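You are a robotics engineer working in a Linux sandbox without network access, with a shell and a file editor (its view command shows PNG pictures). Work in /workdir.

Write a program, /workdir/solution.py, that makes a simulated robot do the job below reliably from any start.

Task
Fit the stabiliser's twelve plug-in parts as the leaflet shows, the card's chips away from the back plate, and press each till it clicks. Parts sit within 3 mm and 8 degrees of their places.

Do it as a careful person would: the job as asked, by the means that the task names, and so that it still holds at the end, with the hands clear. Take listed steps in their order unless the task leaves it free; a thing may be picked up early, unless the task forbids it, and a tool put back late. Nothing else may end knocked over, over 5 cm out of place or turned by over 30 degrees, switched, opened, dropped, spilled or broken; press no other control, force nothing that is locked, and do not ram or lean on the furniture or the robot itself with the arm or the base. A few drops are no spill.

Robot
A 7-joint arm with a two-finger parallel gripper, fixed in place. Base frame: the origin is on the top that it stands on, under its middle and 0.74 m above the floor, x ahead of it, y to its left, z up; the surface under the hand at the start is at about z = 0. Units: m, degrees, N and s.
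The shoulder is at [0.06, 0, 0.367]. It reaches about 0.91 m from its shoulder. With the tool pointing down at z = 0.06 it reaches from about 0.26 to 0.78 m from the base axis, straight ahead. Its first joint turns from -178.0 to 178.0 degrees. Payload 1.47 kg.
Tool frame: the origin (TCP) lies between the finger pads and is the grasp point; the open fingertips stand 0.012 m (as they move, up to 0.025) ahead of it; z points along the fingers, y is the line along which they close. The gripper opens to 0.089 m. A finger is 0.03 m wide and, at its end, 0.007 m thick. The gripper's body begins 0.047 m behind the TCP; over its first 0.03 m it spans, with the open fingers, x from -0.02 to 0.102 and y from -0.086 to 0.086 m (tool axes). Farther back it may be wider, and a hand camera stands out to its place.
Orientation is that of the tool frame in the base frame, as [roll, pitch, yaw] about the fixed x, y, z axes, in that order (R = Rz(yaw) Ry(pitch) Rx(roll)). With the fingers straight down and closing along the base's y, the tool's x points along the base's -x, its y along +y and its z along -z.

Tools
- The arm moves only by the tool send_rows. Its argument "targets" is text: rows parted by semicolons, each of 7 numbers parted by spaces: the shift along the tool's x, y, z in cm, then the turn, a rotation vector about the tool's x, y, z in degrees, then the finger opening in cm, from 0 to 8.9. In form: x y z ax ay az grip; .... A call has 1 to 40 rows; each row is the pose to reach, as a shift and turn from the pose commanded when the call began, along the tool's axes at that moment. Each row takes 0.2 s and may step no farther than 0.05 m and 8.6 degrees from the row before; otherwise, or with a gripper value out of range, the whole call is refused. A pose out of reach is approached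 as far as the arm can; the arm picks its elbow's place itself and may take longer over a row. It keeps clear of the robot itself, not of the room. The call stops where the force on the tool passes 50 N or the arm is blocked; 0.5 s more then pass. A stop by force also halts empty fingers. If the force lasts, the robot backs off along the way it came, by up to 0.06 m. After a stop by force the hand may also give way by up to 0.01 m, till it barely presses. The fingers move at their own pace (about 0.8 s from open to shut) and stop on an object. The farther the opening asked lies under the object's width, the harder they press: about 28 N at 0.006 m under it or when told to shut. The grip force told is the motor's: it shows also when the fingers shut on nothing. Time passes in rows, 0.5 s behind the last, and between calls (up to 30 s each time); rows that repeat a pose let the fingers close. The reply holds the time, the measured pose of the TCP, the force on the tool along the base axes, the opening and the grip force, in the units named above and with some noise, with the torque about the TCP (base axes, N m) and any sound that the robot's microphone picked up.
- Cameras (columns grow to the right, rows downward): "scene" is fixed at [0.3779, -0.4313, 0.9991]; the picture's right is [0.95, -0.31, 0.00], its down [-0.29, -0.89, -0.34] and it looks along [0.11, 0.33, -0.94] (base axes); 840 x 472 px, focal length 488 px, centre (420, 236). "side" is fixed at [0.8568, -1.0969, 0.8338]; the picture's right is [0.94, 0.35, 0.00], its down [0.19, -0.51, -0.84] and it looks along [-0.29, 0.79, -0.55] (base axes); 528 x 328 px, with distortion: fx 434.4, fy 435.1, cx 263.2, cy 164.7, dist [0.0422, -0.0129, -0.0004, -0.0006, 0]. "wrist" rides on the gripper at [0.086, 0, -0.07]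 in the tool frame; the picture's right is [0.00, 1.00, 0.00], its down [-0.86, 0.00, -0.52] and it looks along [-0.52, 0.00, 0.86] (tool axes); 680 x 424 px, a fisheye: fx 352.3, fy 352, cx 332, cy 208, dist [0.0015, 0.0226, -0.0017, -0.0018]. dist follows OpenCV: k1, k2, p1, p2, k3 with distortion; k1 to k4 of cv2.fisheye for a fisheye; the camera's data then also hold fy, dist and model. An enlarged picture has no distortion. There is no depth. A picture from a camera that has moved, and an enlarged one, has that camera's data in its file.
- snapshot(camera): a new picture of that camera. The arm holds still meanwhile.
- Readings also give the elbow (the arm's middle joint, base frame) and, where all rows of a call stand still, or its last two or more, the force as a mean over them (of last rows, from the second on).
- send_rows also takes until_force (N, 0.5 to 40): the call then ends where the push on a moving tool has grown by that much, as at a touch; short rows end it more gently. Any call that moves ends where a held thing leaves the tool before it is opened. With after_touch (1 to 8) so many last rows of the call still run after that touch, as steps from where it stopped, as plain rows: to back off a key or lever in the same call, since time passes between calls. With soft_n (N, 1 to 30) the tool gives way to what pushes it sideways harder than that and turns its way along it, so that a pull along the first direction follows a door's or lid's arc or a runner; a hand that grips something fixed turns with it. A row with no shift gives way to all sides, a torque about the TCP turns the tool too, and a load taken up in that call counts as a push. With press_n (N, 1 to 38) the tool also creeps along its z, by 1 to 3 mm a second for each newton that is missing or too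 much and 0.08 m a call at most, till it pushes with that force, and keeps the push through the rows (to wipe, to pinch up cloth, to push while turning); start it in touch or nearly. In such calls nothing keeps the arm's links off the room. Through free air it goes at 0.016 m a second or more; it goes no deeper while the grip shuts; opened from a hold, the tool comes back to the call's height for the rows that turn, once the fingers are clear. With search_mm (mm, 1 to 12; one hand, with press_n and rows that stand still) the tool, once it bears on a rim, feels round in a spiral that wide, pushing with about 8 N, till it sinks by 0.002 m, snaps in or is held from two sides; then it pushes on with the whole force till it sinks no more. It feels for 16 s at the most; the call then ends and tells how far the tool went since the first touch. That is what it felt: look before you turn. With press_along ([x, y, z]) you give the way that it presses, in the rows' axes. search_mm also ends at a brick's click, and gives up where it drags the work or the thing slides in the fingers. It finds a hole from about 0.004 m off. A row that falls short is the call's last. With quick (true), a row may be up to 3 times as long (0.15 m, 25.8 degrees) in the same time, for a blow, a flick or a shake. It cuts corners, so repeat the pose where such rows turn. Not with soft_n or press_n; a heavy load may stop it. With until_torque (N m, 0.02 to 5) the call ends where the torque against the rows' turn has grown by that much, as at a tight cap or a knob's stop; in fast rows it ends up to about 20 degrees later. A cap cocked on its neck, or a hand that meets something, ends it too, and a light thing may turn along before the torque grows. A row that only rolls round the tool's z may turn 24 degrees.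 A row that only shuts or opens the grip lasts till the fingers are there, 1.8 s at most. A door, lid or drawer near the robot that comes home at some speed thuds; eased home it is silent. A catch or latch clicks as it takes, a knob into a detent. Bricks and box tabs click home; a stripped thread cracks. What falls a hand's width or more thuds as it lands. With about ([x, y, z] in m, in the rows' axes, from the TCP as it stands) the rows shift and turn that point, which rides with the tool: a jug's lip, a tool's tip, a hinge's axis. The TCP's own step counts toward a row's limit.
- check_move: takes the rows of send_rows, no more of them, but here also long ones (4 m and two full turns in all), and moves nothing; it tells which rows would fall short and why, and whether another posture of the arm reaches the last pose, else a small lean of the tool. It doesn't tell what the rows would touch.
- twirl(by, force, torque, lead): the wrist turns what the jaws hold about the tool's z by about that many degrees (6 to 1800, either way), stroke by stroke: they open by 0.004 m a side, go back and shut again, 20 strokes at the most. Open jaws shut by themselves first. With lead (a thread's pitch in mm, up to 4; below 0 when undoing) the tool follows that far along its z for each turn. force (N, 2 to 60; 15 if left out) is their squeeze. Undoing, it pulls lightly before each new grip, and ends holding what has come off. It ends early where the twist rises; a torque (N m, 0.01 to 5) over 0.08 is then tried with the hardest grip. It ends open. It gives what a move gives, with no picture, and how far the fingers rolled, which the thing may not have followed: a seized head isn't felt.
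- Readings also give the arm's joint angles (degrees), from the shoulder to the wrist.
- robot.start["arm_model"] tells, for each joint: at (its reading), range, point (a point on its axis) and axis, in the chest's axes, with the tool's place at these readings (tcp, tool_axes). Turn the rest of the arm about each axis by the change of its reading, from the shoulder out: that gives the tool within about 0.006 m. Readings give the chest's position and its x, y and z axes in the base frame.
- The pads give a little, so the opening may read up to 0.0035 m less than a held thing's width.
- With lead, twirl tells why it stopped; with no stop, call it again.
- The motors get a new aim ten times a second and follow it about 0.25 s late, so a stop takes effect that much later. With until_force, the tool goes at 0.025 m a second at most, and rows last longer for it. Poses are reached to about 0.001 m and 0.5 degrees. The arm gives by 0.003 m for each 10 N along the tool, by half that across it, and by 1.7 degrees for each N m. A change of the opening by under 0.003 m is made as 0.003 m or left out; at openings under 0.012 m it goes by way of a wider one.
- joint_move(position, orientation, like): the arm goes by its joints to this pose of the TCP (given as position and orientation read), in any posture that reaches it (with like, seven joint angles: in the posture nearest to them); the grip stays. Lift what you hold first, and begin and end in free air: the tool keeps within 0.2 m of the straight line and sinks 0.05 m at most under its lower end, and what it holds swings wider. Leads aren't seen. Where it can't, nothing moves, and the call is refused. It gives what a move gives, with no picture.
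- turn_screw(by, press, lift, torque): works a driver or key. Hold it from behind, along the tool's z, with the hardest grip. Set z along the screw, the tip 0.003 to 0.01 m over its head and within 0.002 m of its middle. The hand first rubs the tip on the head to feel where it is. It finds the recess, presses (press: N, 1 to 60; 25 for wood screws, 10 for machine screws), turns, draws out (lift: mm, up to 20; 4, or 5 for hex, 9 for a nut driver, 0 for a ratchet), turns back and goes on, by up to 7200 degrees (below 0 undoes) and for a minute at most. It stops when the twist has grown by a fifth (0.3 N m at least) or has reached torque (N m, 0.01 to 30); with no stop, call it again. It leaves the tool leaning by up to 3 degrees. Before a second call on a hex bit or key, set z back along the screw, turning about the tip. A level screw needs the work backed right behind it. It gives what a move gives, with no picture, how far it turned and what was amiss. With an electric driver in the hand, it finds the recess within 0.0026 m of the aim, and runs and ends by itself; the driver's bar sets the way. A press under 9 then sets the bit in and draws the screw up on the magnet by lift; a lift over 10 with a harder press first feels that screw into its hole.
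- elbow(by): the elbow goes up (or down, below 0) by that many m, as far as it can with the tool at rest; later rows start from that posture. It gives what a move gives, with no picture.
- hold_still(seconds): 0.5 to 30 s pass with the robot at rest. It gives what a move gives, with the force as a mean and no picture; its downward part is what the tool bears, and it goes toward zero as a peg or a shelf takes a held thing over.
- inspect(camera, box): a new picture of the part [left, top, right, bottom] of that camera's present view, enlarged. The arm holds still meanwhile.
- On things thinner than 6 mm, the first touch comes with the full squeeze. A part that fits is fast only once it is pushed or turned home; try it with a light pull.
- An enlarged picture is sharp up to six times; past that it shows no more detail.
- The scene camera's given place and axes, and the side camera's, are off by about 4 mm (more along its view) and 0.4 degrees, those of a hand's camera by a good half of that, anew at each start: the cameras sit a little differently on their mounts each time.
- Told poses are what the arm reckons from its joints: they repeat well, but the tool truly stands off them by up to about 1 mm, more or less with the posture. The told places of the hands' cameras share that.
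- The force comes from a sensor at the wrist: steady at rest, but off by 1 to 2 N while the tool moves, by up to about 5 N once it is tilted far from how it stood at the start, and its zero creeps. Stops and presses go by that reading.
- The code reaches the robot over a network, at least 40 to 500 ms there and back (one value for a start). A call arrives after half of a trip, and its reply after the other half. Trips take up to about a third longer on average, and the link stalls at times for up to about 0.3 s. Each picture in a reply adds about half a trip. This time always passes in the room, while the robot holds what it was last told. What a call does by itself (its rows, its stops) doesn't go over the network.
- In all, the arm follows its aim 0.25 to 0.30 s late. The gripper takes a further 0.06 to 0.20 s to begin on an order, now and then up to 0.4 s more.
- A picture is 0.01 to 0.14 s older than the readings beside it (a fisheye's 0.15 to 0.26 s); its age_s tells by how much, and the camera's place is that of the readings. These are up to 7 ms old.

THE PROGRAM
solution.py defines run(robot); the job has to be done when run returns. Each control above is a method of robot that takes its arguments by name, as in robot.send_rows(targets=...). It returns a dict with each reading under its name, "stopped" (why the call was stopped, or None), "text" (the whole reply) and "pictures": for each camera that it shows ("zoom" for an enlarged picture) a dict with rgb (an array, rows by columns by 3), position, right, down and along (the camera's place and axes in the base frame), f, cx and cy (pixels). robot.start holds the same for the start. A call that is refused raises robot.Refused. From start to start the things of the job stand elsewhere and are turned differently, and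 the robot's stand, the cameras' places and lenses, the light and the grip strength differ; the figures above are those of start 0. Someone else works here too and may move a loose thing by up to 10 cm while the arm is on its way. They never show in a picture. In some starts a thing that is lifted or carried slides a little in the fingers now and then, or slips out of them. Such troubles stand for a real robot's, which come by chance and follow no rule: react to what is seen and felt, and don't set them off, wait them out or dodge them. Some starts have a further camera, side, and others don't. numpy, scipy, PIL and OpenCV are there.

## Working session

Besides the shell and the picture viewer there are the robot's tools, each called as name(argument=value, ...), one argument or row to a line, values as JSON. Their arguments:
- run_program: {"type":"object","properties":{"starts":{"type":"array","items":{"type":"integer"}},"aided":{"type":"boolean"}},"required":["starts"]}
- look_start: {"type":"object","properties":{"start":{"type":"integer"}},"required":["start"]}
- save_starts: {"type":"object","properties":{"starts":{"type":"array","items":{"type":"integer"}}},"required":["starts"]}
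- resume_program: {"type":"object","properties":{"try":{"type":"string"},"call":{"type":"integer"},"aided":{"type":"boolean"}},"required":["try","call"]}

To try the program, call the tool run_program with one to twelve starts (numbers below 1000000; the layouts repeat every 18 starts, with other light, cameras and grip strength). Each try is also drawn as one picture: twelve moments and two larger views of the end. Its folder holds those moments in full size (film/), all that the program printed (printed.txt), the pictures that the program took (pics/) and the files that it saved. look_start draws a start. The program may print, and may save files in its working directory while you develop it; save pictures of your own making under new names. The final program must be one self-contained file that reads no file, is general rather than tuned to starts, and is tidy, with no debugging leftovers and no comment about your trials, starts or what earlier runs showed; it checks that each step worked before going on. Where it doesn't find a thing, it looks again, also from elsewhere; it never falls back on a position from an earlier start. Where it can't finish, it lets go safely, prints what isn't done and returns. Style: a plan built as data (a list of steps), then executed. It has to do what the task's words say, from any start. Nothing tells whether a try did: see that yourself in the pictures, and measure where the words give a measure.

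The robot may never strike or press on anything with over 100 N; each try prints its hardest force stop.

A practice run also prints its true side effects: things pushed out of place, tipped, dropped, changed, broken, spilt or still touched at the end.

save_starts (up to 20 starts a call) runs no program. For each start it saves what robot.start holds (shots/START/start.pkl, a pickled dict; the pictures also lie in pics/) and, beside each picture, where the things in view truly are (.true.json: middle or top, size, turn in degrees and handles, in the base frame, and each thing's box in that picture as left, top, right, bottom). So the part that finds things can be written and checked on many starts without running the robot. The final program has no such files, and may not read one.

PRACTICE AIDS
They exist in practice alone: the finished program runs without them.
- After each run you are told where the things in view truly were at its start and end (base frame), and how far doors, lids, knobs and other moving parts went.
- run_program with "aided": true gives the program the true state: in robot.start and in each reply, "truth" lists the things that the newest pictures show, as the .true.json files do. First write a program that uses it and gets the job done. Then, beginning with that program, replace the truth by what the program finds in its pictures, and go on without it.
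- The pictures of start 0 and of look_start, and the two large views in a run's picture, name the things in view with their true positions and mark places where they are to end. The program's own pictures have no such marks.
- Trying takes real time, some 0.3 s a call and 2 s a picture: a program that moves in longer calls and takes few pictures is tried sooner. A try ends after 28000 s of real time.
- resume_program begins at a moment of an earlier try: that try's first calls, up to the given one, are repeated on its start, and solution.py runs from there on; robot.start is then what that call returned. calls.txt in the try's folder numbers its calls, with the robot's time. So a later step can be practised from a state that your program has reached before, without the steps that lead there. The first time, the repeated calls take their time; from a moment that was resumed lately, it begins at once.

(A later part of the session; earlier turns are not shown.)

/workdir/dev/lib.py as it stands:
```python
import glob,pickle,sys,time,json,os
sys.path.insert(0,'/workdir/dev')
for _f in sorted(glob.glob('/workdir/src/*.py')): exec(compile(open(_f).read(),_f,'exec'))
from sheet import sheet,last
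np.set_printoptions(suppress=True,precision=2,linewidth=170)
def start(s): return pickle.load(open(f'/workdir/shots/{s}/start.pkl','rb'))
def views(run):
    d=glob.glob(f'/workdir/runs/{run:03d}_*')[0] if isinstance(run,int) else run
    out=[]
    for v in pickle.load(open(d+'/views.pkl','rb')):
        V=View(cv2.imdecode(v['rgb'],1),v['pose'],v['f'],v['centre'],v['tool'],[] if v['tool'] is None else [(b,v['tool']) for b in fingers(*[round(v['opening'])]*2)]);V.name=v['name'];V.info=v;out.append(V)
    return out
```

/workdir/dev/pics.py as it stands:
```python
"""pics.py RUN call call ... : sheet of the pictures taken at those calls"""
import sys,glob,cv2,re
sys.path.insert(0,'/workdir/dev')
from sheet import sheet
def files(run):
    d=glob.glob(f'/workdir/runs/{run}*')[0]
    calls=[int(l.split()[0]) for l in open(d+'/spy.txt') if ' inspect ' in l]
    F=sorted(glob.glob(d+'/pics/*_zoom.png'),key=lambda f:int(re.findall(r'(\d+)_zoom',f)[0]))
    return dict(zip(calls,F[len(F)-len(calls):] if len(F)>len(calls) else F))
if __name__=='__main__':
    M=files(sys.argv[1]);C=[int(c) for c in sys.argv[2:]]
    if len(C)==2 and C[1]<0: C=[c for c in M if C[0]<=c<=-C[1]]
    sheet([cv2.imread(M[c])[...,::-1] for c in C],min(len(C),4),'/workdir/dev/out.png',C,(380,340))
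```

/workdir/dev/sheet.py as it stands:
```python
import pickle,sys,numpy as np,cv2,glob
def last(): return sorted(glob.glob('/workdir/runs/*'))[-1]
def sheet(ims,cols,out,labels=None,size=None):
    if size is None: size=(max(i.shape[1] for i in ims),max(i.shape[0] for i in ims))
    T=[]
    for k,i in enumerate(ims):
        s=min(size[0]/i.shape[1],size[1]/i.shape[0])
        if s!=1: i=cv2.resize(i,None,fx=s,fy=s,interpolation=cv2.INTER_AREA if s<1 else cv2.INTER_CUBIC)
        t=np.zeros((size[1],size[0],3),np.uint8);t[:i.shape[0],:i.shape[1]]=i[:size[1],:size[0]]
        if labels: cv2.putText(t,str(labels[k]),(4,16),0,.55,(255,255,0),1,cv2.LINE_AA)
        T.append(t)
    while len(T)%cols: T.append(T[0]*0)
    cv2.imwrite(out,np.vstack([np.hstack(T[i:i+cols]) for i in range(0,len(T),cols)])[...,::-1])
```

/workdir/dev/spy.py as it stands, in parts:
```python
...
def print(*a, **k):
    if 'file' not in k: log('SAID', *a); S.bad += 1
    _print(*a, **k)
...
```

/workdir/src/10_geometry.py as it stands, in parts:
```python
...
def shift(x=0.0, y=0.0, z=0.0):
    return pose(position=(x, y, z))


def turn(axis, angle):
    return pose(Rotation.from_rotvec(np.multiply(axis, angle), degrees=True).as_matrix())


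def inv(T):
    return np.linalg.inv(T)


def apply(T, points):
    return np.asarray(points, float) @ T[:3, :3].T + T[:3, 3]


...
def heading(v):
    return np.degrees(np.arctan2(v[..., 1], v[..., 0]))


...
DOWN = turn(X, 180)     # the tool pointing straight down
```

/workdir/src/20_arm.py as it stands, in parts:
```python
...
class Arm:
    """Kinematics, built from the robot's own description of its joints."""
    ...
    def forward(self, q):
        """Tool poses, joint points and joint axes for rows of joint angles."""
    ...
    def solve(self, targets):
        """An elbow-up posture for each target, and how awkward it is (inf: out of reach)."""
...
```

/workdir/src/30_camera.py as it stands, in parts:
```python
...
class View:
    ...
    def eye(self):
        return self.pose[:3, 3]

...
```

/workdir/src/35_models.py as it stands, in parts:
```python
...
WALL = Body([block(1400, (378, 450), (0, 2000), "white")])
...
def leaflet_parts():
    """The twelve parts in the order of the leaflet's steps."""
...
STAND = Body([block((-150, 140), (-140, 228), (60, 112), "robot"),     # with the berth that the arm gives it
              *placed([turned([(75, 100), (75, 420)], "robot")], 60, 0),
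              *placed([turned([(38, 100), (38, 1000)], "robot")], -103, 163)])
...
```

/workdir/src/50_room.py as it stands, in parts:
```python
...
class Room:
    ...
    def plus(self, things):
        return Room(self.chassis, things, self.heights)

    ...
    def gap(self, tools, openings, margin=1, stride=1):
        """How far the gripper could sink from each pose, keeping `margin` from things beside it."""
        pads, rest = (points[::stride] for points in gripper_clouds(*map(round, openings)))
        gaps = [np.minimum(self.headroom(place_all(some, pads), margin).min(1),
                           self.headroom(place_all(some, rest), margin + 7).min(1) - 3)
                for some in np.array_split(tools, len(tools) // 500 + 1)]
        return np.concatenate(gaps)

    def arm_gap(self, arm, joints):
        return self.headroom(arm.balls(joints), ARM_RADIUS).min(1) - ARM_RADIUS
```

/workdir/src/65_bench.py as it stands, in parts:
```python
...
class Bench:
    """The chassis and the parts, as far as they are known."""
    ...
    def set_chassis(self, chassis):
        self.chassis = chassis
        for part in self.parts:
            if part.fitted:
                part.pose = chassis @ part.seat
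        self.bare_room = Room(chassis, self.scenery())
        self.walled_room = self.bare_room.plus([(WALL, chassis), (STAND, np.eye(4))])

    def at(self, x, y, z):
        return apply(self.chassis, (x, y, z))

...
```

```bash
cd /workdir && cat runs/026_start42/spy.txt runs/026_start25/spy.txt | cut -c1-200; dev/show.sh 026; cd dev; python3 - <<'E'
from lib import *
CH={6:(510,-272,180),7:(482,239,-135)}
for s in (6,24,7,25):
    st=start(s);x,y,a=CH[s%18];C=shift(x,y)@turn(Z,a)
    print(s,st['position'],st['orientation'],st['joint angles'],apply(inv(C),np.array(st['position'])*1000),apply(inv(C),np.array(st['elbow'])*1000))
sheet([start(25)['pictures']['scene']['rgb'],cv2.imread(sorted(glob.glob('/workdir/runs/026_start42/pics/*.png'))[0])[...,::-1]],2,'/workdir/dev/out.png',[25,42],(840,472))
E
ls ../runs/026_start42/pics
```

```text
1 inspect {'camera': 'scene', 'box': [0, 0, 840, 472]}
2 send_rows 1 {} t=2.1 p=[ 442.  -136.8  354.7] F=[0.0, 0.0, 0.2] w=88.7/0.1   
1 inspect {'camera': 'scene', 'box': [0, 0, 840, 472]}
2 send_rows 1 {} t=1.9 p=[457.4 -73.2 333. ] F=[0.2, -0.2, -0.2] w=88.7/0.0   
== 026_start22
 survey
46 blue relay: UP10.5 SE0.2 snap
95 orange relay: UP6.8 (113 refused) (114 swing no) (117 swing no) <117 the arm fell short of its aim> (118 swing no) SE0.2 snap
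158 black relay: UP7.1 (183 swing off) SE0.2 p p snap p
215 rear fuse: SE4.0 snap p
244 front fuse: SE4.8 snap
273 fuse cover: SE1.2 snap p
304 control card: SE1.2 snap p (340 seated no) <340 it is not seen in its place> tip p p
361 green link block: LY17.0 UP8.7 SE0.2 snap p
434 grey link block: LY16.5 UP8.6 SE0.1 snap
512 trimmer cap: SE2.4 snap p
543 heat sink: UP8.8 SE0.4 snap p p
602 pilot lamp: UP10.9 SE1.0 snap p <662 All twelve parts are fitted.>
662 end: 465
== 026_start25
 <1 there is no free way there.> <1 find the stabiliser; look over the loose parts; fit the blue relay; fit the orange relay; fit the black relay; fit the rear fuse; fit the front fuse; fit the fuse cover; fit the control card; fit the green link block; fit the grey link block; fit the trimmer cap; fit the heat sink; fit the pilot lamp; check the finished board; take the hand clear>
2 end: 2
== 026_start42
 <1 there is no free way there.> <1 find the stabiliser; look over the loose parts; fit the blue relay; fit the orange relay; fit the black relay; fit the rear fuse; fit the front fuse; fit the fuse cover; fit the control card; fit the green link block; fit the grey link block; fit the trimmer cap; fit the heat sink; fit the pilot lamp; check the finished board; take the hand clear>
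2 end: 1
== 026_start52
 survey
46 blue relay: UP6.4 (64 refused) (65 swing no) SE0.2 snap
107 orange relay: UP9.5 [0.0/21.8 thud the held thing left the tool] <124 it slipped out of the fingers> survey UP9.6 (153 refused) (154 swing no) SE0.2 [0.0/21.4  stopped in row 16: the held thing left the tool] <184 it slipped out of the fingers> survey SE0.2 snap
226 black relay: UP8.4 (242 refused) (243 swing no) SE0.2 snap
284 rear fuse: SE4.0 snap
312 front fuse: SE5.2 snap p
342 fuse cover: SE0.9 snap p
376 control card: SE1.2 snap p
406 green link block: MO19.1 LY15.6 UP6.9 SE0.2 snap p
506 grey link block: LY16.3 UP8.9 [0.0/22.2  stopped in row 10: the held thing left the tool] <551 it slipped out of the fingers> survey UP8.8 SE0.1 snap p
616 trimmer cap: SE1.4 snap p p
647 heat sink: UP10.0 [0.0/22.3 thud stopped in row 6: the held thing left the tool] <662 it slipped out of the fingers> survey UP10.0 (688 refused) (689 swing no) SE0.4 snap p p
732 pilot lamp: LY15.8 UP8.2 SE1.0 snap <824 All twelve parts are fitted.>
824 end: 623
6 [0.2626, -0.4493, 0.3058] [-179.9, 0.0, -180.0] [-63.0, 5.5, -2.8, 114.0, 0.3, 60.5, 114.0] [247.4 177.3 305.8] [ 416.1 -198.9  654. ]
24 [0.4625, -0.0186, 0.2772] [180.0, 0.0, -179.9] [78.4, -37.6, -72.6, 133.0, -39.6, 66.0, -151.5] [  47.5 -253.4  277.2] [434.  -99.  608.9]
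7 [0.4592, -0.0566, 0.2853] [180.0, -0.1, -179.9] [-96.1, -52.6, 72.6, 130.4, 50.8, 77.8, 131.8] [225.14 192.9  285.3 ] [ 261.56 -230.45  556.8 ]
25 [0.4574, -0.0732, 0.333] [-180.0, 0.0, -179.9] [-98.8, -53.4, 66.9, 125.3, 47.8, 85.0, 130.0] [238.15 203.36 333.  ] [ 258.73 -222.1   557.9 ]
000_scene.json
000_scene.png
000_side.json
000_side.png
000_wrist.json
000_wrist.png
001_zoom.json
001_zoom.png
```

View /workdir/dev/out.png

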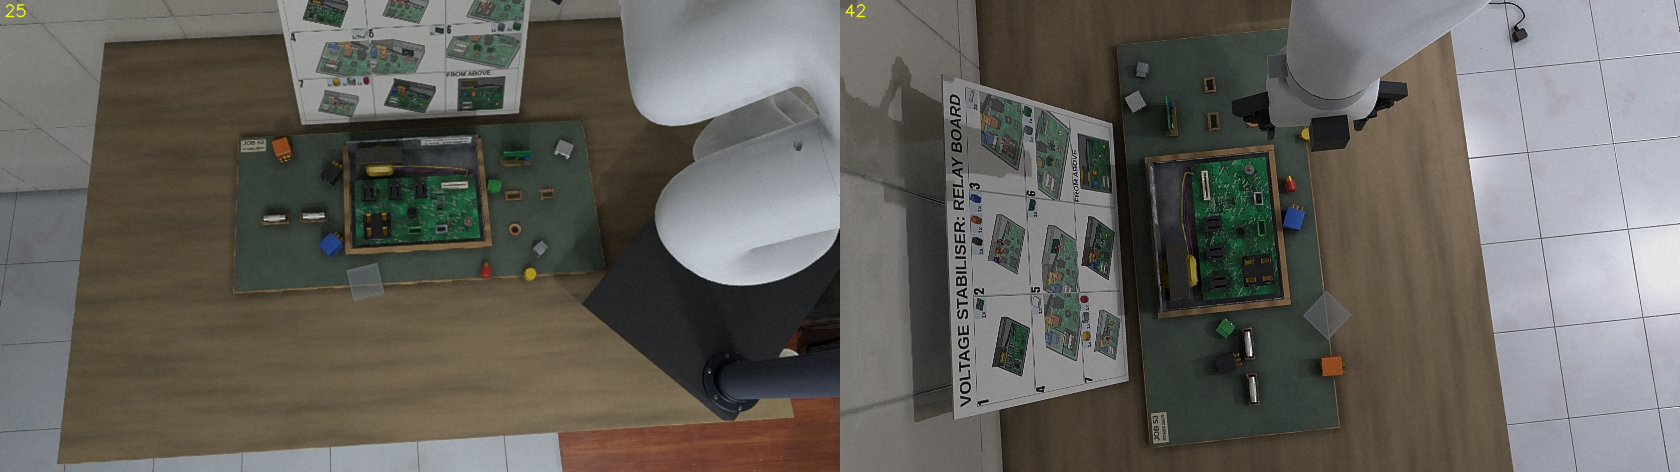

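```bash
cd /workdir/dev && cat > p5.py <<'E'
from lib import *
CH=[(539,-83,-45),(539,-154,-45),(390,322,0),(440,272,0),(490,272,0),(490,272,0),(510,-272,180),(482,239,-135),(490,272,0),(490,222,0),(440,322,0),(539,-83,-45),(440,272,0),(440,322,0),(440,272,0),(490,322,0),(490,272,0),(390,322,0)]
for s in sorted(int(d) for d in os.listdir('/workdir/shots')):
    st=start(s);x,y,a=CH[s%18];C=shift(x,y)@turn(Z,a);b=Bench(leaflet_parts());b.set_chassis(C);arm=Arm(st)
    target=turn(Z,heading(b.at(0,-600,0)))@shift(400,0,260)@DOWN;(j,),(sn,)=arm.solve(target[None]);q0=np.array(st['joint angles'])
    q=np.linspace(q0,j,60);T=arm.forward(q)[0];out=[]
    for room in (b.bare_room,b.bare_room.plus([(WALL,C)]),b.bare_room.plus([(STAND,np.eye(4))])):
        out.append((round(room.gap(T,(89,89),12).min()),round(room.arm_gap(arm,q).min())))
    L=apply(inv(C),T[:,:3,3]);lean=np.degrees(np.arccos(-T[:,2,2])).max()
    print(s,q0.round().astype(int),'start',L[0].round().astype(int),'maxy %d minr %d lean %d'%(L[:,1].max(),np.hypot(T[:,0,3]-60,T[:,1,3]).min(),lean),*out)
E
timeout 300 python3 -u p5.py
```

```text
/workdir/dev/p5.py:9: RuntimeWarning: invalid value encountered in arccos
  L=apply(inv(C),T[:,:3,3]);lean=np.degrees(np.arccos(-T[:,2,2])).max()
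Traceback (most recent call last):
  File "/workdir/dev/p5.py", line 10, in <module>
    print(s,q0.round().astype(int),'start',L[0].round().astype(int),'maxy %d minr %d lean %d'%(L[:,1].max(),np.hypot(T[:,0,3]-60,T[:,1,3]).min(),lean),*out)
                                                                    ~~~~~~~~~~~~~~~~~~~~~~~~~^~~~~~~~~~~~~~~~~~~~~~~~~~~~~~~~~~~~~~~~~~~~~~~~~~~~~~~~~
ValueError: cannot convert float NaN to integer
```

```bash
cd /workdir/dev && sed -i 's/np.arccos(-T\[:,2,2\])/np.arccos(np.clip(-T[:,2,2],-1,1))/' p5.py && timeout 300 python3 -u p5.py
```

```text
0 [  58  -22  -27  137  -11   62 -143] start [-287   71  320] maxy 71 minr 368 lean 1 (238, 388) (238, 388) (238, 106)
1 [-96 -50  64 122  44  86 134] start [-119    5  360] maxy 5 minr 387 lean 9 (248, 388) (248, 388) (248, 112)
2 [  66  -12    7  131    2   61 -109] start [-212   63  320] maxy 63 minr 352 lean 0 (236, 380) (236, 380) (236, 79)
3 [  39    4    7  110    0   66 -134] start [-39  81 342] maxy 81 minr 353 lean 0 (248, 388) (248, 388) (248, 79)
4 [-105  -53   68  126   48   84  124] start [ -41 -385  330] maxy -384 minr 351 lean 8 (248, 388) (248, 388) (248, 79)
5 [  70    2    6  116    0   61 -103] start [-319  194  314] maxy 193 minr 351 lean 0 (183, 361) (183, 361) (183, 79)
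6 [-63   6  -3 114   0  60 114] start [247 177 306] maxy 176 minr 351 lean 0 (168, 359) (168, 359) (168, 79)
7 [-96 -53  73 130  51  78 132] start [225 193 285] maxy 192 minr 392 lean 10 (157, 320) (157, 320) (157, -478)
8 [  85  -39  -69  130  -38   71 -144] start [ -29 -237  304] maxy -237 minr 351 lean 5 (248, 388) (248, 388) (248, 79)
9 [-107  -51   68  126   46   83  123] start [ -48 -357  330] maxy -357 minr 354 lean 8 (248, 388) (248, 388) (248, 79)
10 [  39  -18    4  143    2   55 -137] start [-121  -71  280] maxy -71 minr 350 lean 0 (226, 367) (226, 367) (226, 79)
11 [  10    5   20  119   -2   57 -149] start [-268  184  285] maxy 183 minr 391 lean 1 (172, 330) (172, 330) (172, 112)
12 [  62    7    6  110   -1   64 -112] start [-191  195  321] maxy 194 minr 353 lean 0 (157, 348) (157, 348) (157, 79)
13 [  51  -15    6  131    1   63 -124] start [-167    8  333] maxy 8 minr 350 lean 0 (248, 388) (248, 388) (248, 79)
14 [  42    3    7  107    0   70 -132] start [-51  94 364] maxy 93 minr 353 lean 0 (248, 388) (248, 388) (248, 79)
15 [-96 -53  72 130  51  78 132] start [ -31 -379  286] maxy -378 minr 349 lean 8 (248, 388) (248, 388) (248, 79)
16 [  70  -28  -64  132  -28   64 -158] start [ -28 -275  301] maxy -274 minr 351 lean 3 (248, 388) (248, 388) (248, 79)
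17 [  45  -23    7  147    3   56 -131] start [-122  -56  281] maxy -55 minr 338 lean 0 (228, 367) (228, 367) (228, 79)
18 [-51  -9  22 122   4  67 149] start [  13 -151  355] maxy -151 minr 391 lean 0 (248, 388) (248, 388) (248, 111)
19 [ 102  -26  -68  120  -26   72 -136] start [-286  172  354] maxy 171 minr 392 lean 4 (248, 388) (248, 388) (248, 112)
20 [  46  -12    6  141    2   52 -129] start [-96 -23 265] maxy -22 minr 352 lean 0 (201, 354) (201, 354) (201, 79)
21 [  83  -39  -75  134  -42   65 -147] start [  22 -272  263] maxy -271 minr 353 lean 6 (248, 388) (248, 388) (248, 79)
22 [  96  -38  -70  133  -39   67 -132] start [ -48 -155  285] maxy -155 minr 351 lean 5 (248, 388) (248, 388) (248, 79)
23 [  92  -32  -68  131  -32   66 -137] start [ -42 -156  299] maxy -155 minr 351 lean 4 (248, 388) (248, 388) (248, 79)
24 [  78  -38  -73  133  -40   66 -152] start [  48 -253  277] maxy -253 minr 351 lean 5 (248, 388) (248, 388) (248, 79)
25 [-99 -53  67 125  48  85 130] start [238 203 333] maxy 202 minr 387 lean 10 (206, 353) (206, 353) (206, -477)
26 [  41   -1    6  122    0   59 -134] start [-115   60  302] maxy 60 minr 351 lean 0 (225, 366) (225, 366) (225, 79)
27 [  88  -29  -72  135  -32   59 -144] start [ -33 -147  265] maxy -146 minr 354 lean 4 (225, 375) (225, 375) (225, 79)
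28 [  49   -9    6  125    1   64 -125] start [-140   27  340] maxy 26 minr 350 lean 0 (248, 388) (248, 388) (248, 79)
29 [   9    8   24  120   -4   53 -144] start [-292  191  259] maxy 190 minr 391 lean 1 (142, 296) (142, 296) (142, 111)
30 [  76  -22  -50  135  -19   61 -142] start [ -19 -126  303] maxy -125 minr 353 lean 1 (248, 388) (248, 388) (248, 79)
31 [  38    2    6  108    0   69 -137] start [-24  13 364] maxy 12 minr 350 lean 0 (248, 388) (248, 388) (248, 79)
32 [  91  -34  -68  131  -34   67 -139] start [  12 -174  302] maxy -174 minr 353 lean 4 (248, 388) (248, 388) (248, 79)
33 [  78  -42  -74  133  -44   68 -151] start [ -29 -359  272] maxy -359 minr 349 lean 6 (248, 388) (248, 388) (248, 79)
34 [  88  -45  -61  134  -40   76 -132] start [ -69 -183  319] maxy -183 minr 351 lean 5 (248, 388) (248, 388) (248, 79)
35 [ 79  -4   6 134   0  51 -96] start [-291   97  260] maxy 96 minr 352 lean 0 (189, 329) (189, 329) (189, 79)
36 [-102  -54   70  128   50   82  126] start [-54 -66 310] maxy -66 minr 386 lean 10 (248, 388) (248, 388) (248, 111)
54 [  30   -1    6  120    0   61 -145] start [-319  175  316] maxy 174 minr 391 lean 0 (222, 366) (222, 366) (222, 111)
```

```bash
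cd /workdir/dev && sed -n '/ORANGE/,/BLACK/p;/CONTROL/,/GREEN/p' ../runs/026_start22/log.txt | awk '!s[$0]++' | head -48 | cut -c1-200; sed -n '/^11[0-9] /p' ../runs/026_start22/spy.txt | cut -c1-200; grep -h " seated" ../runs/02[346]*/log.txt | awk '{$1="";print}' | cut -c1-100 | awk 'NR%1==0' | python3 -c "
import sys,re,numpy as np
for l in sys.stdin:
    g=[[float(x) for x in t.split()] for t in re.findall(r'\[([^\]]*)\]',l)]
    if max(map(abs,g[0][3:]))>1.5 or max(map(abs,g[0][:3]))>1.6 or (len(g)>1 and max(map(abs,g[1]))>1.3): print(l.strip())
"
```

```text
  95 ORANGE RELAY real 73
 101  study True ['0.94/1.08/0.67', '0.80/0.93/0.48'] at [-240.1   -1.7   22. ] up [-10   0   0] truth-est [-0.4 -0.8  0.5]
 101  move upright cost 6.8 w 28 16 16 lean 55 -35 tip [-7.5  0.  12.3]
 106  glance 0.96 [ 0.2  1.3 -0. ]
 111  picked 28.0 28N
 113 REFUSED joint_move it found no way there; nothing moved
 114  swing False [  2.  53.   2. 151. -78. -55. -30.] -> [  2.  53.   2. 151. -78. -54. -30.]
 117  swing False [  10.   90.  -37.   26. -151.  -96.  163.] -> [  10.   90.  -37.   26. -151.  -96.  163.]
 117 SAID orange relay: the arm fell short of its aim
 118  swing False [  13.   83.  -37.   37. -152.  -94.  160.] -> [  13.   83.  -37.   37. -152.  -94.  160.]
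 121  release; at [  40.1 -254.   -25.5] [-0.7  0.   0.2]
 123 ORANGE RELAY real 95
 130  study True ['0.98/1.18/0.57', '0.92/1.10/0.49'] at [   3.7 -250.2   18.9] up [ 0  0 10] truth-est [-0.3 -0.4 -0. ]
 130  move seat cost 0.2 w 21 16 16 lean 0 0 tip [-0.   0.  12.5]
 137  glance 0.88 [-0.3  0.1 -0.3]
 144  picked 20.8 28N
 148  in hand [ 0.1 -0.   0.1] truth-est [ 0.5 -0.2  0.4]
 149  socket [-0.6 -0.4 -0.2 -0.  -0.   0. ]
 154    *  F=[-0.5, 0.2, 0.7] w=20.8/27.7 snap sank [-0.0002, 0.0, -0.0058]
 154  release; off seat [-0.4  0.2 -0.5] [-0.5  0.2  0.7]
 158  seated True 0.87 [-0.6 -0.3 -0.9 -0.4  0.2 -0.1] truth-est [-0.6 -0.4 -0. ]
 158 BLACK RELAY real 116
 304 CONTROL CARD real 221
 310  study True ['0.74/1.04/0.40', '0.76/1.04/0.03'] at [191.3  54.7  34.2] up [ 0  1 10] truth-est [-1.7 -1.3 -0.8]
 310  move seat cost 1.2 w 1.8 16 16 lean 3 0 tip [ 0.   0.  29.5]
 313  glance 0.83 [-1.6 -0.4  0. ]
 320  picked 2.0 25N
 324  in hand [-0.2 -0.1 -0.2] truth-est [-0.1 -0.5 -0.5]
 325  socket [ 0.3  0.3 -0.2 -0.   0.  -0. ]
 328    *  F=[-4.2, -2.1, 30.3] w=2.0/24.0 snap  
 329    *  F=[0.1, -0.2, 2.5] w=2.0/24.2   
 329  release; off seat [0.1 0.4 0.4] [ 0.1 -0.2  2.5]
 340  seated False 0.43 [ 0.5 -0.  -0.   1.3 -0.9 -1.1] truth-est [-0.1 -2.3 -0.4]
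 340 SAID control card: it is not seen in its place
 342 CONTROL CARD real 244
 352  study True ['0.90/1.11/0.02', '0.58/0.84/-0.09', '0.59/0.86/-0.12'] at [71.9  5.6 46.2] up [ 0  1 10] truth-est [-0.3 -1.2 -0.5]
 352  press home
 356    *  F=[-3.4, -1.6, 37.4] w=0.0/21.9   
 357    *  F=[-1.4, -1.0, 3.3] w=0.0/22.0   
 361  seated True 0.66 [ 0.9 -1.1  0.4  1.3 -1.1  0.6] truth-est [-0.1 -2.3 -0.4]
 361 GREEN LINK BLOCK real 261
110 send_rows 2 {} t=191.4 p=[253.4 257.7  43.6] F=[-0.6, 0.5, 1.3] w=28.0/28.2   
111 send_rows 5 {} t=192.9 p=[252.9 257.7  68.5] F=[-1.0, 0.2, 0.4] w=28.0/27.8   
112 send_rows 7 {} t=195.1 p=[251.9 256.9 228.2] F=[-0.7, 0.6, 0.3] w=28.0/27.5   
114 send_rows 11 {} t=197.9 p=[252.9 258.1  68.4] F=[-1.6, 0.3, 1.0] w=28.0/28.0   
115 send_rows 1 {} t=198.7 p=[252.8 258.1  75.9] F=[-1.0, 0.6, 0.4] w=28.0/27.9   
116 send_rows 22 {} t=204.2 p=[519.7  -1.6  79. ] F=[-0.3, -0.1, -0.4] w=28.0/28.1   
117 send_rows 6 {} t=205.0 p=[518.    0.1  79.2] F=[-0.4, 0.3, -0.5] w=28.0/27.9   
118 send_rows 5 {} t=206.6 p=[518.1  -0.2 104.5] F=[-0.3, 0.2, -0.8] w=28.0/27.2   
119 send_rows 35 {} t=214.7 p=[509.1  28.5  57.2] F=[-0.1, 0.1, -0.7] w=28.0/27.7   
seated True 0.76 [ 0.4 1.8 0.4 -0.2 0.1 -1. ] truth-est [1.2 0.8 0.9]
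seated True 0.80 [ 0.4 -0.5 1.8 -1.6 -0.1 0.8] truth-est [ 0.8 0.1 -0.2]
seated True 0.74 [-0.8 0.6 -1.3 -0.1 0.8 0.3] truth-est [ 1.6 1.1 -0. ]
seated True 0.67 [-0.1 -0.4 -1.7 -0. -0.6 -0.3] truth-est [0.4 1. 0.3]
seated True 0.83 [ 0.7 0.1 2. -1.5 -0.3 0.2] truth-est [ 1.2 0.4 -0.1]
seated True 0.78 [-0. 1. -0.9 0. 0.1 -0.2] truth-est [ 1.4 -0.4 -0.2]
seated True 0.84 [ 0.6 -0. 1.6 0.9 -0.2 0.4] truth-est [ 1.7 -0.6 -0.2]
seated True 0.89 [ 0.9 -0.4 0.7 -0.2 -0.5 -0.1] truth-est [ 1.5 -1.1 0.7]
seated True 0.63 [-0. 0.1 -0.1 0.2 0.3 0.3] truth-est [ 1.4 -0.7 -0.3]
seated True 0.95 [-0.8 0.1 -1.3 -0.5 -0.4 0.2] truth-est [-1.8 0.2 -0.1]
seated True 0.96 [-0.7 1. -0.6 -0. -0.2 0. ] truth-est [-1.6 0. -0.1]
seated True 0.67 [-1.6 1. -1.4 -0. -0.1 -0. ] truth-est [-1.9 -0.1 0.3]
seated True 0.69 [-1.5 0.8 -1.4 -0. -0.4 0.5] truth-est [-2. -0.2 0.3]
seated True 0.84 [-0.2 -1.3 -2. -0.5 0. 0.3] truth-est [-0.6 0.5 0.3]
seated True 0.85 [ 0.1 0.7 1.3 -0.7 -0.4 0.3] truth-est [-0.3 1.8 -0.3]
seated True 0.96 [-0.6 0. -0.2 1.7 0.5 0.1] truth-est [-0.9 -1.4 1.1]
seated True 0.71 [-0.1 -0.6 -0.8 -0.1 -0.5 -0.7] truth-est [ 0.1 -0.6 1.5]
seated True 0.79 [-0.4 -0.6 -1.8 -1.5 -0.3 0.2] truth-est [-0.9 -0.7 0.5]
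seated False 0.43 [ 0.5 -0. -0. 1.3 -0.9 -1.1] truth-est [-0.1 -2.3 -0.4]
seated True 0.66 [ 0.9 -1.1 0.4 1.3 -1.1 0.6] truth-est [-0.1 -2.3 -0.4]
seated True 0.96 [ 0. 0.2 0.1 0.5 -2.3 -0.3] truth-est [-0.3 0.3 1.1]
seated True 0.82 [-0.1 -0.8 -1.8 -1.5 0.1 -0.1] truth-est [-0.5 0. 0.4]
seated True 0.86 [ 0.4 -0.1 1.9 0.5 0.4 0.2] truth-est [ 0.3 0.3 -0.1]
```

```bash
cd /workdir/runs && for d in 02[0346]*; do [ -f $d/log.txt ] && sed -n '/CONTROL CARD/,/GREEN/p' $d/log.txt | grep -E "seated|release|\*" | cut -c1-110 | sed "s/^/$d /"; done | grep -v "^.*p *$" | head -40; cd ../dev; python3 pics.py 026_start22 324 334 337 340 345 348 352 361
```

```text
023_start18  355    *  F=[-0.8, 0.4, 0.9] w=1.9/24.1 snap sank [-0.0004, 0.0014, -0.005]
023_start18  355  release; off seat [ 0.1  0.1 -0.5] [-0.8  0.4  0.9]
023_start18  359  seated True 0.80 [ 0.4 -0.5  1.8 -1.6 -0.1  0.8] truth-est [ 0.8  0.1 -0.2]
023_start19  417    *  F=[-0.9, 0.2, 1.0] w=2.1/20.7 snap sank [0.0001, 0.0003, -0.0052]
023_start19  417  release; off seat [-0.8  0.6 -0.3] [-0.9  0.2  1. ]
023_start19  421  seated True 0.83 [ 0.7  0.1  2.  -1.5 -0.3  0.2] truth-est [ 1.2  0.4 -0.1]
024_start27  389    *  F=[1.1, 1.0, 2.3] w=2.0/24.3   
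024_start27  389  release; off seat [ 0.2 -0.3 -0.1] [1.1 1.  2.3]
024_start27  393  seated True 0.84 [ 0.6 -0.   1.6  0.9 -0.2  0.4] truth-est [ 1.7 -0.6 -0.2]
024_start33  425    *  F=[-1.5, -1.4, 1.0] w=1.9/24.0 snap sank [0.0001, -0.0003, -0.0058]
024_start33  425  release; off seat [-0.5  0.2  0. ] [-1.5 -1.4  1. ]
024_start33  429  seated True 0.84 [-1.  -0.4  1.4 -0.2  1.5  0.4] truth-est [-0.  -0.2 -0.4]
024_start34  337    *  F=[-0.5, -0.1, 1.1] w=1.9/23.4 snap sank [-0.0006, -0.0001, -0.0055]
024_start34  337  release; off seat [-0.3  1.1 -0.1] [-0.5 -0.1  1.1]
024_start34  341  seated True 0.85 [ 0.1  0.7  1.3 -0.7 -0.4  0.3] truth-est [-0.3  1.8 -0.3]
026_start22  329    *  F=[0.1, -0.2, 2.5] w=2.0/24.2   
026_start22  329  release; off seat [0.1 0.4 0.4] [ 0.1 -0.2  2.5]
026_start22  340  seated False 0.43 [ 0.5 -0.  -0.   1.3 -0.9 -1.1] truth-est [-0.1 -2.3 -0.4]
026_start22  356    *  F=[-3.4, -1.6, 37.4] w=0.0/21.9   
026_start22  357    *  F=[-1.4, -1.0, 3.3] w=0.0/22.0   
026_start22  361  seated True 0.66 [ 0.9 -1.1  0.4  1.3 -1.1  0.6] truth-est [-0.1 -2.3 -0.4]
026_start52  402    *  F=[2.8, 0.7, 1.4] w=2.0/22.9   
026_start52  402  release; off seat [-0.2  0.  -0.3] [2.8 0.7 1.4]
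026_start52  406  seated True 0.86 [ 0.4 -0.1  1.9  0.5  0.4  0.2] truth-est [ 0.3  0.3 -0.1]Traceback (most recent call last):
  File "/workdir/dev/pics.py", line 13, in <module>
    sheet([cv2.imread(M[c])[...,::-1] for c in C],min(len(C),4),'/workdir/dev/out.png',C,(380,340))
                      ~^^^
KeyError: 334
```

View /workdir/dev/out.png

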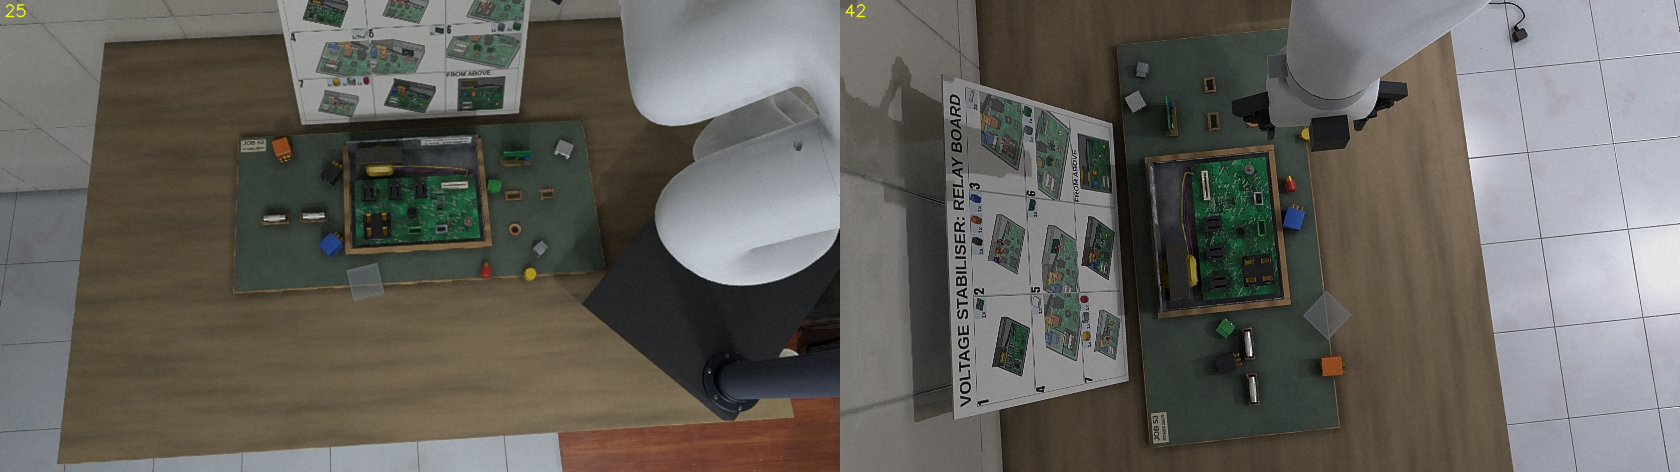

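```bash
cd /workdir && sed -n '/^32[4-9] /p;/^33[0-3] /p' runs/026_start22/spy.txt | cut -c1-200; grep -E "^32[4-9] " runs/026_start22/calls.txt; cat > solution.py <<'E'
def run(robot):
    f=open('log.txt','w')
    def show(n,r):
        t=robot.inspect(camera='scene',box=[0,0,840,472])['truth'];c=[x for x in t if x['name']=='control card']
        print(n, r['position'],r['orientation'],r['wrist_force'],r['width'],r.get('heard'),c and (c[0]['centre'],c[0]['tilt'],c[0]['yaw']),file=f,flush=True)
    still=lambda n,g=0: ';'.join([f'0 0 0 0 0 0 {g}']*n)
    show('start',robot.start)
    show('open',robot.send_rows(targets=still(2,1.8)))
    show('close',robot.send_rows(targets=still(2,0)))
    show('open',robot.send_rows(targets=still(2,1.8)))
    for k in range(5): show('side',robot.send_rows(targets='0 %.2f 0 0 0 0 1.8;'%(0.8 if k==0 else .15)+'0 %.2f 0 0 0 0 1.8'%(0.8 if k==0 else .15)))
    show('back',robot.send_rows(targets='0 -1.4 0 0 0 0 1.8;0 -1.4 0 0 0 0 1.8'))
    show('close',robot.send_rows(targets=still(2,0)))
    show('open',robot.send_rows(targets=still(2,1.8)))
    for k in range(5): show('side',robot.send_rows(targets='0 %.2f 0 0 0 0 1.8;'%-(0.8 if k==0 else .15)+'0 %.2f 0 0 0 0 1.8'%-(0.8 if k==0 else .15)))
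    show('back',robot.send_rows(targets='0 1.4 0 0 0 0 1.8;0 1.4 0 0 0 0 1.8'))
    show('close',robot.send_rows(targets=still(2,0)))
    show('open',robot.send_rows(targets=still(2,1.8)))
E
```

```text
324 inspect {'camera': 'wrist', 'box': [205, 114, 481, 388]}
325 inspect {'camera': 'wrist', 'box': [200, 50, 469, 299]}
326 send_rows 3 {'until_force': 5} t=553.0 p=[562.4 282.6  87.4] F=[0.1, -0.5, -0.4] w=2.0/24.5   
327 send_rows 10 {'until_force': 9} t=555.3 p=[562.1 283.   80.8] F=[-0.1, -0.7, -0.1] w=2.0/23.9  stopped in row 8: the force on the tool changed by as much as was asked 
328 send_rows 8 {'press_n': 26} t=557.5 p=[561.2 282.6  76.9] F=[-4.2, -2.1, 30.3] w=2.0/24.0 snap  
329 send_rows 5 {'press_n': 1} t=559.0 p=[561.5 282.6  77.1] F=[0.1, -0.2, 2.5] w=2.0/24.2   
330 send_rows 2 {} t=560.4 p=[560.5 281.7  75.1] F=[0.2, -0.5, -0.2] w=18.0/0.0   
331 send_rows 5 {} t=562.0 p=[560.7 281.4 120.1] F=[0.3, -0.3, -0.4] w=18.0/0.1   
332 hold_still  {'seconds': 0.5} t=563.1 p=[560.8 281.5 120. ] F=[0.4, -0.4, -0.5] w=18.0/0.0   
333 inspect {'camera': 'wrist', 'box': [234, 87, 445, 276]}
324 551.8 s inspect
325 553.0 s send_rows
326 555.3 s send_rows
327 557.5 s send_rows
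328 559.0 s send_rows
329 560.4 s send_rows
```

resume_program(
  try="026_start22",
  call=328,
  aided=true,
)

```text
start 22: the program ran to its end; ended at 579 s after 39 calls; force stops 0; side effects: none; picture: runs/027_start22/film.png
truly, at the start (base frame, m): blue relay middle [0.408, 0.151, 0.022], turned 51.0 degrees; orange relay middle [0.25, 0.27, 0.022], turned 102.0 degrees; black relay middle [0.339, 0.343, 0.022], turned 76.0 degrees; cartridge fuse middle [0.305, 0.24, 0.023], turned 0.0 degrees; cartridge fuse middle [0.235, 0.24, 0.023], turned 0.0 degrees; fuse cover middle [0.3, 0.168, 0.023], turned 0.0 degrees; control card middle [0.68, 0.326, 0.034], turned 0.0 degrees; green link block middle [0.571, 0.395, 0.018], turned -20.0 degrees; grey link block middle [0.769, 0.367, 0.018], turned 91.0 degrees; pilot lamp middle [0.638, 0.082, 0.008], turned -124.0 degrees; heat sink middle [0.585, 0.145, 0.016], turned 11.0 degrees; trimmer cap middle [0.721, 0.288, 0.019], turned 140.0 degrees; stabiliser chassis middle [0.49, 0.272, 0.036], turned 0.0 degrees; stabiliser job board middle [0.49, 0.26, 0.011], turned 0.0 degrees
truly, at the end (base frame, m): blue relay middle [0.406, 0.276, 0.046], turned 0.0 degrees; orange relay middle [0.452, 0.276, 0.048], turned 0.0 degrees; black relay middle [0.499, 0.276, 0.045], turned 180.0 degrees; cartridge fuse middle [0.421, 0.225, 0.04], turned 0.0 degrees; cartridge fuse middle [0.234, 0.239, 0.023], turned -2.0 degrees; fuse cover middle [0.418, 0.212, 0.036], turned 90.0 degrees; control card middle [0.562, 0.277, 0.046], turned 0.0 degrees; green link block middle [0.571, 0.395, 0.018], turned -20.0 degrees; grey link block middle [0.769, 0.367, 0.018], turned 91.0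 degrees; pilot lamp middle [0.638, 0.082, 0.008], turned -124.0 degrees; heat sink middle [0.585, 0.145, 0.016], turned 11.0 degrees; trimmer cap middle [0.721, 0.288, 0.019], turned 140.0 degrees; stabiliser job board middle [0.49, 0.26, 0.011], turned 0.0 degrees; stabiliser chassis middle [0.49, 0.272, 0.036], turned 0.0 degrees; stabiliser leaflet middle [0.476, 0.53, 0.133], turned -1.0 degrees
```

```bash
cd /workdir && cut -c1-200 runs/027_start22/log.txt
```

```text
start [0.5623, 0.2825, 0.0761] [-179.9, -0.6, 0.1] [2.5, 0.3, 1.8] 0.002 None ([0.562, 0.279, 0.046], 0, 0.0)
open [0.561, 0.282, 0.0741] [-179.8, -0.1, 0.1] [0.1, -0.1, -0.1] 0.018 None ([0.562, 0.277, 0.046], 6, 0.0)
close [0.5618, 0.2825, 0.0762] [-179.8, -0.2, 0.1] [-0.6, -0.7, 2.8] 0.002 None ([0.562, 0.279, 0.046], 0, 0.0)
open [0.5613, 0.282, 0.0746] [-179.8, -0.2, 0.1] [0.3, -0.5, -0.3] 0.018 None ([0.562, 0.277, 0.046], 5, 0.0)
side [0.561, 0.2741, 0.0744] [-179.8, -0.2, 0.1] [0.1, -0.3, -0.3] 0.018 None ([0.562, 0.277, 0.046], 5, 0.0)
side [0.5606, 0.2726, 0.0742] [-179.8, -0.2, 0.1] [0.1, -0.2, -0.4] 0.018 None ([0.562, 0.277, 0.046], 5, 0.0)
side [0.5609, 0.2719, 0.0742] [-179.7, -0.1, 0.1] [-0.8, 1.2, 0.0] 0.018 None ([0.562, 0.277, 0.046], 6, 0.0)
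side [0.5609, 0.2701, 0.074] [-179.7, -0.2, 0.1] [0.5, 2.0, -1.1] 0.0185 None ([0.562, 0.276, 0.046], 9, 0.0)
side [0.561, 0.2692, 0.0741] [-179.6, -0.2, 0.1] [0.8, 2.7, -1.5] 0.0185 None ([0.562, 0.275, 0.046], 11, 0.0)
back [0.5607, 0.2816, 0.0739] [-179.8, -0.2, 0.1] [0.3, -0.6, -0.5] 0.018 None ([0.562, 0.276, 0.046], 7, 0.0)
close [0.5612, 0.2821, 0.0758] [-179.8, -0.2, 0.2] [-0.4, -1.2, 2.7] 0.002 None ([0.562, 0.279, 0.046], 1, 0.0)
open [0.5606, 0.2819, 0.0746] [-179.8, -0.2, 0.2] [0.3, -0.5, -0.3] 0.018 None ([0.562, 0.277, 0.046], 5, 0.0)
side [0.5609, 0.2894, 0.0755] [-179.9, -0.3, 0.2] [0.6, -1.9, 2.4] 0.018 None ([0.562, 0.28, 0.046], 3, 0.0)
side [0.5615, 0.2913, 0.0768] [180.0, -0.2, 0.1] [-0.9, -2.8, 4.6] 0.0185 None ([0.562, 0.281, 0.046], 5, 0.0)
side [0.5612, 0.2921, 0.0765] [-179.9, -0.3, 0.2] [0.4, -2.2, 3.1] 0.0185 None ([0.562, 0.281, 0.046], 5, 0.0)
side [0.5612, 0.294, 0.0767] [180.0, -0.3, 0.1] [0.2, -2.9, 3.3] 0.0185 None ([0.562, 0.281, 0.046], 7, 0.0)
side [0.5616, 0.2948, 0.0766] [180.0, -0.2, 0.1] [0.1, -3.7, 3.7] 0.0185 None ([0.562, 0.282, 0.046], 8, 0.0)
back [0.5607, 0.282, 0.0743] [-179.8, -0.2, 0.2] [0.2, -0.1, -0.1] 0.018 None ([0.562, 0.277, 0.046], 7, 0.0)
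close [0.5613, 0.2823, 0.0763] [-179.7, -0.3, 0.1] [0.2, -0.3, 2.6] 0.002 None ([0.562, 0.279, 0.046], 0, 0.0)
open [0.5608, 0.2817, 0.0742] [-179.7, -0.3, 0.1] [0.3, -0.5, -0.4] 0.018 None ([0.562, 0.277, 0.046], 6, 0.0)
```

```bash
cd /workdir && sed -n '58,207p' src/55_finding.py; grep -n "^def fit" -A32 src/40_edges.py | head -70; grep -n "^def about" -A6 src/*.py
```

```text
            pixels = corner + step * level_grid((0, 121), (0, 121), 0, 1)[..., :2]
            backdrop = Backdrop(view, pixels, near, things(view), cell)
            layers = np.array([backdrop.evidence(name) for name in self.names])
            free = np.where(backdrop.open, backdrop.distance, 0)
            self.sharp.append((view, pixels.reshape(-1, 2), layers.reshape(len(layers), -1), free.ravel()))
            layers = np.maximum(layers, np.minimum(layers.max(0), -0.2))    # one colour may hide another
            layers = np.array([cv2.GaussianBlur(layer, (0, 0), 1.2) for layer in layers])
            self.maps.append((view, corner, step, layers, free))

    def covered(self, poses):
        """For each pose, the area that speaks for it less the area that speaks against it."""
        world, gain = place_all(poses, self.points), 0
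        for view, corner, step, layers, free in self.maps:
            sight = unit(view.eye - place_all(poses, self.body.middle[None])) @ poses[:, :3, :3]
            shown = np.maximum(sight[:, 0] @ self.normals.T, 0) * self.areas
            cell = np.clip(np.rint((view.project(world) - corner) / step), 0, 120).astype(int)
            shown *= np.linalg.norm(world - view.eye, axis=-1) < free[cell[..., 1], cell[..., 0]] + 2
            gain += (layers[self.layers, cell[..., 1], cell[..., 0]] * shown).sum(1)
        return gain

    def cover(self, T):
        """From -1 to 1, how well the colours bear the pose out in the view where they do so least."""
        shares = []
        for view, pixels, layers, free in self.sharp:
            distance, colours, _ = cast(view, pixels, [(self.body, T)])
            shown = np.flatnonzero(distance < free + 1)
            if len(shown) > 0.3 * np.isfinite(distance).sum():
                shares.append(layers[np.searchsorted(self.names, colours[shown]), shown].mean())
        return min(shares, default=-1)

    def climb(self, poses, axes, steps):
        """Each pose moved, about and along the given ones of the six axes, to cover the most."""
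        moves = np.vstack([np.zeros(6), np.eye(6)[axes], -np.eye(6)[axes]])
        for step in steps:
            sizes = np.repeat([step, step * 60 / self.body.radius], 3)
            middles = np.array([shift(*m) for m in place_all(poses, self.body.middle[None])[:, 0]])
            trials = middles[:, None] @ np.array([twist(m * sizes) for m in moves]) @ (inv(middles) @ poses)[:, None]
            gains = self.covered(trials.reshape(-1, 4, 4)).reshape(len(poses), -1)
            poses = trials[np.arange(len(poses)), gains.argmax(1)]
        return poses


def distinct(part, poses, angle, count=999):
    """The first of the poses that are turned at least that far from one another."""
    kept = []
    for T in poses:
        if len(kept) < count and all(part.angle(T, other) > angle for other in kept):
            kept.append(T)
    return np.array(kept)


@functools.lru_cache(None)
def attitudes(part, tumbled):
    """The ways a part may lie: flat on a side or, if tumbled, anyhow."""
    if tumbled:
        return distinct(part, map(pose, Rotation.random(500, random_state=0).as_matrix()), 24)
    return distinct(part, [turn(Z, yaw) @ rest for rest in RESTS for yaw in range(0, 360, 30)], 10)


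@dataclass
class Sighting:
    pose: np.ndarray
    outline: float = 0.0    # the share of its outline that shows
    merit: float = 0.0      # what counts in choosing among poses
    cover: float = 0.0      # the share of its silhouette that has its colours


LYING = (4, 4, 0.7, 0.6, 0.6, 10)       # how far a fit may stray: shifts, then turns
SLIGHTLY = (2, 2, 0.7, 1.5, 1.5, 2)
ANYHOW = (4, 4, 4, 10, 10, 10)


def refine(part, views, T, things, spreads, frame=np.eye(4), reaches=(3, 2, 1)):
    """A pose fitted to the edges in the views."""
    T, outline, sets = fit(views, part.body, T, things, about(part.body, frame), spreads, reaches)
    inner = agreement(sets, T, lambda e: e.kinds == CREASE) / 3 + agreement(sets, T, lambda e: e.kinds == MARK)
    return Sighting(T, outline, outline + inner / 2 + 0.04 * (T[2, 2] > 0.95))


def identify(part, views, near, bench):
    """The likeliest pose of a loose part near a place."""
    body = part.body
    things = functools.partial(bench.in_sight, without=part)
    silhouettes = Silhouettes(body, views, near, things)
    core = silhouettes.points - 1.5 * silhouettes.normals

    def settled(T, spreads, doubt=0.0):
        sighting = refine(part, views, T, things, spreads)
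        sunk = -bench.bare_room.headroom(apply(sighting.pose, core), 0).min()
        return replace(sighting, merit=sighting.merit - doubt - np.clip(0.05 * sunk, 0, 0.3))

    def middles(poses):
        return place_all(poses, body.middle[None])[:, 0]

    def laid(poses):
        poses[:, 2, 3] += bench.ground(middles(poses)) - place_all(poses, body.points)[..., 2].min(1)
        return poses

    def best(poses, angle, count):
        gains = silhouettes.covered(poses)
        order = np.argsort(-gains)
        return distinct(part, poses[order[:max((gains > 0.6 * gains.max()).sum(), 1)]], angle, count)

    def roughly(tumbled):
        poses = attitudes(part, tumbled).copy()
        poses[:, :2, 3] = near[:2] - middles(poses)[:, :2]
        poses = silhouettes.climb(laid(poses), [0, 1, 5], (4, 4, 3, 2))
        return silhouettes.climb(laid(poses), [0, 1, 5], (3, 2, 2, 1, 1, .6, .6))

    def nested(T):
        sighting = refine(part, views, T, things, SLIGHTLY)
        sighting.pose[2, 3] = T[2, 3]
        return replace(sighting, merit=sighting.merit + 0.1)

    def plugged(T):
        sighting = refine(part, views, T, things, (1, 1, 2, 3, 3, 2))
        return replace(sighting, merit=sighting.merit + 0.1 * (part.angle(T, sighting.pose) < 4))

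    def nearby(poses):
        return [T for T in (bench.chassis @ T for T in poses) if np.hypot(*(T[:2, 3] - near[:2])) < 25]

    found = [nested(T) for T in nearby(part.nests)]
    found += [plugged(T) for T in nearby(shift(z=z) @ part.seat for z in np.arange(0, part.travel + 1, 3.5))]
    found += [settled(T, LYING) for T in best(roughly(False), 30, 6)]
    if part.pose is not None:
        found.append(settled(part.pose, LYING if np.abs(part.pose[2, :3]).max() > 0.99 else ANYHOW))
    choice = max(found, key=lambda s: s.merit)
    if choice.outline < 0.8 and np.ptp([view.eye for view in views], axis=0).max() > 30:
        poses = np.vstack([best(roughly(True), 15, 20), [choice.pose]])
        poses = silhouettes.climb(poses, list(range(6)), (3, 3, 2, 2, 1.5, 1.5, 1, 1, 1, .6, .6, .6))
        choice = max([choice] + [settled(T, ANYHOW, 0.08) for T in best(poses, 25, 6)], key=lambda s: s.merit)
    choice.cover = silhouettes.cover(choice.pose)
    return choice


def between_pads(part, view, held, things):
    """Where a held part is in the tool's frame: it may have slid down between the pads."""
    sight = apply(held, part.body.middle) - apply(inv(view.tool), view.eye)
    facing = view.tool @ turn(Y, np.degrees(np.arctan2(sight[0], sight[2])))

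    def attempt(slide):
        guess = shift(z=-slide) @ view.tool @ held
        T, _, sets = fit([view], part.body, guess, things, about(part.body, facing),
                         (1, 0.3, 0.03, 0.3, 1, 0.3), (2, 1))
        telling = agreement(sets, T, lambda e: e.normals[:, 1] ** 2 * np.where(e.kinds == CREASE, 0.5, 1))
        trust = 0.5 if telling > 0.35 else 0
        return telling - 0.15 * (slide > 0) - np.abs(T - guess)[:3, 3].max() / 20, \
            inv(view.tool) @ guess @ twist(trust * untwist(inv(guess) @ T))

    return max(map(attempt, range(0, 14, 2)), key=lambda found: found[0])[1]
138:def fit(views, body, T, others, freedom, spreads, reaches=(3, 1)):
139-    """The pose of a body that suits the views, and how well it does.
140-
141-    freedom(T, x) is the pose that the parameters x make of T.
142-    """
143-    first, x, sets = T, np.zeros(len(spreads)), []
144-    for reach in reaches:
145-        spacing = max(1.0, body.radius / 25)
146-        sets = [e for e in (read_edges(v, body, T, others, reach, spacing) for v in views) if e]
147-        if not sets:
148-            return T, 0.0, sets
149-        x = adjust(sets, lambda x, i: sets[i].view.project(apply(freedom(first, x), sets[i].points)),
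150-                   spreads, reach, x)
151-        T = freedom(first, x)
152-    return T, agreement(sets, T), sets
153-
154-
155-def about(body, frame=np.eye(4)):
156-    """Freedom to shift along the frame's axes and to turn about the body's middle."""
157-    def freedom(T, x):
158-        pivot = pose(frame[:3, :3], apply(T, body.middle))
159-        return pivot @ twist(x) @ inv(pivot) @ T
160-    return freedom
src/40_edges.py:155:def about(body, frame=np.eye(4)):
src/40_edges.py-156-    """Freedom to shift along the frame's axes and to turn about the body's middle."""
src/40_edges.py-157-    def freedom(T, x):
src/40_edges.py-158-        pivot = pose(frame[:3, :3], apply(T, body.middle))
src/40_edges.py-159-        return pivot @ twist(x) @ inv(pivot) @ T
src/40_edges.py-160-    return freedom
```

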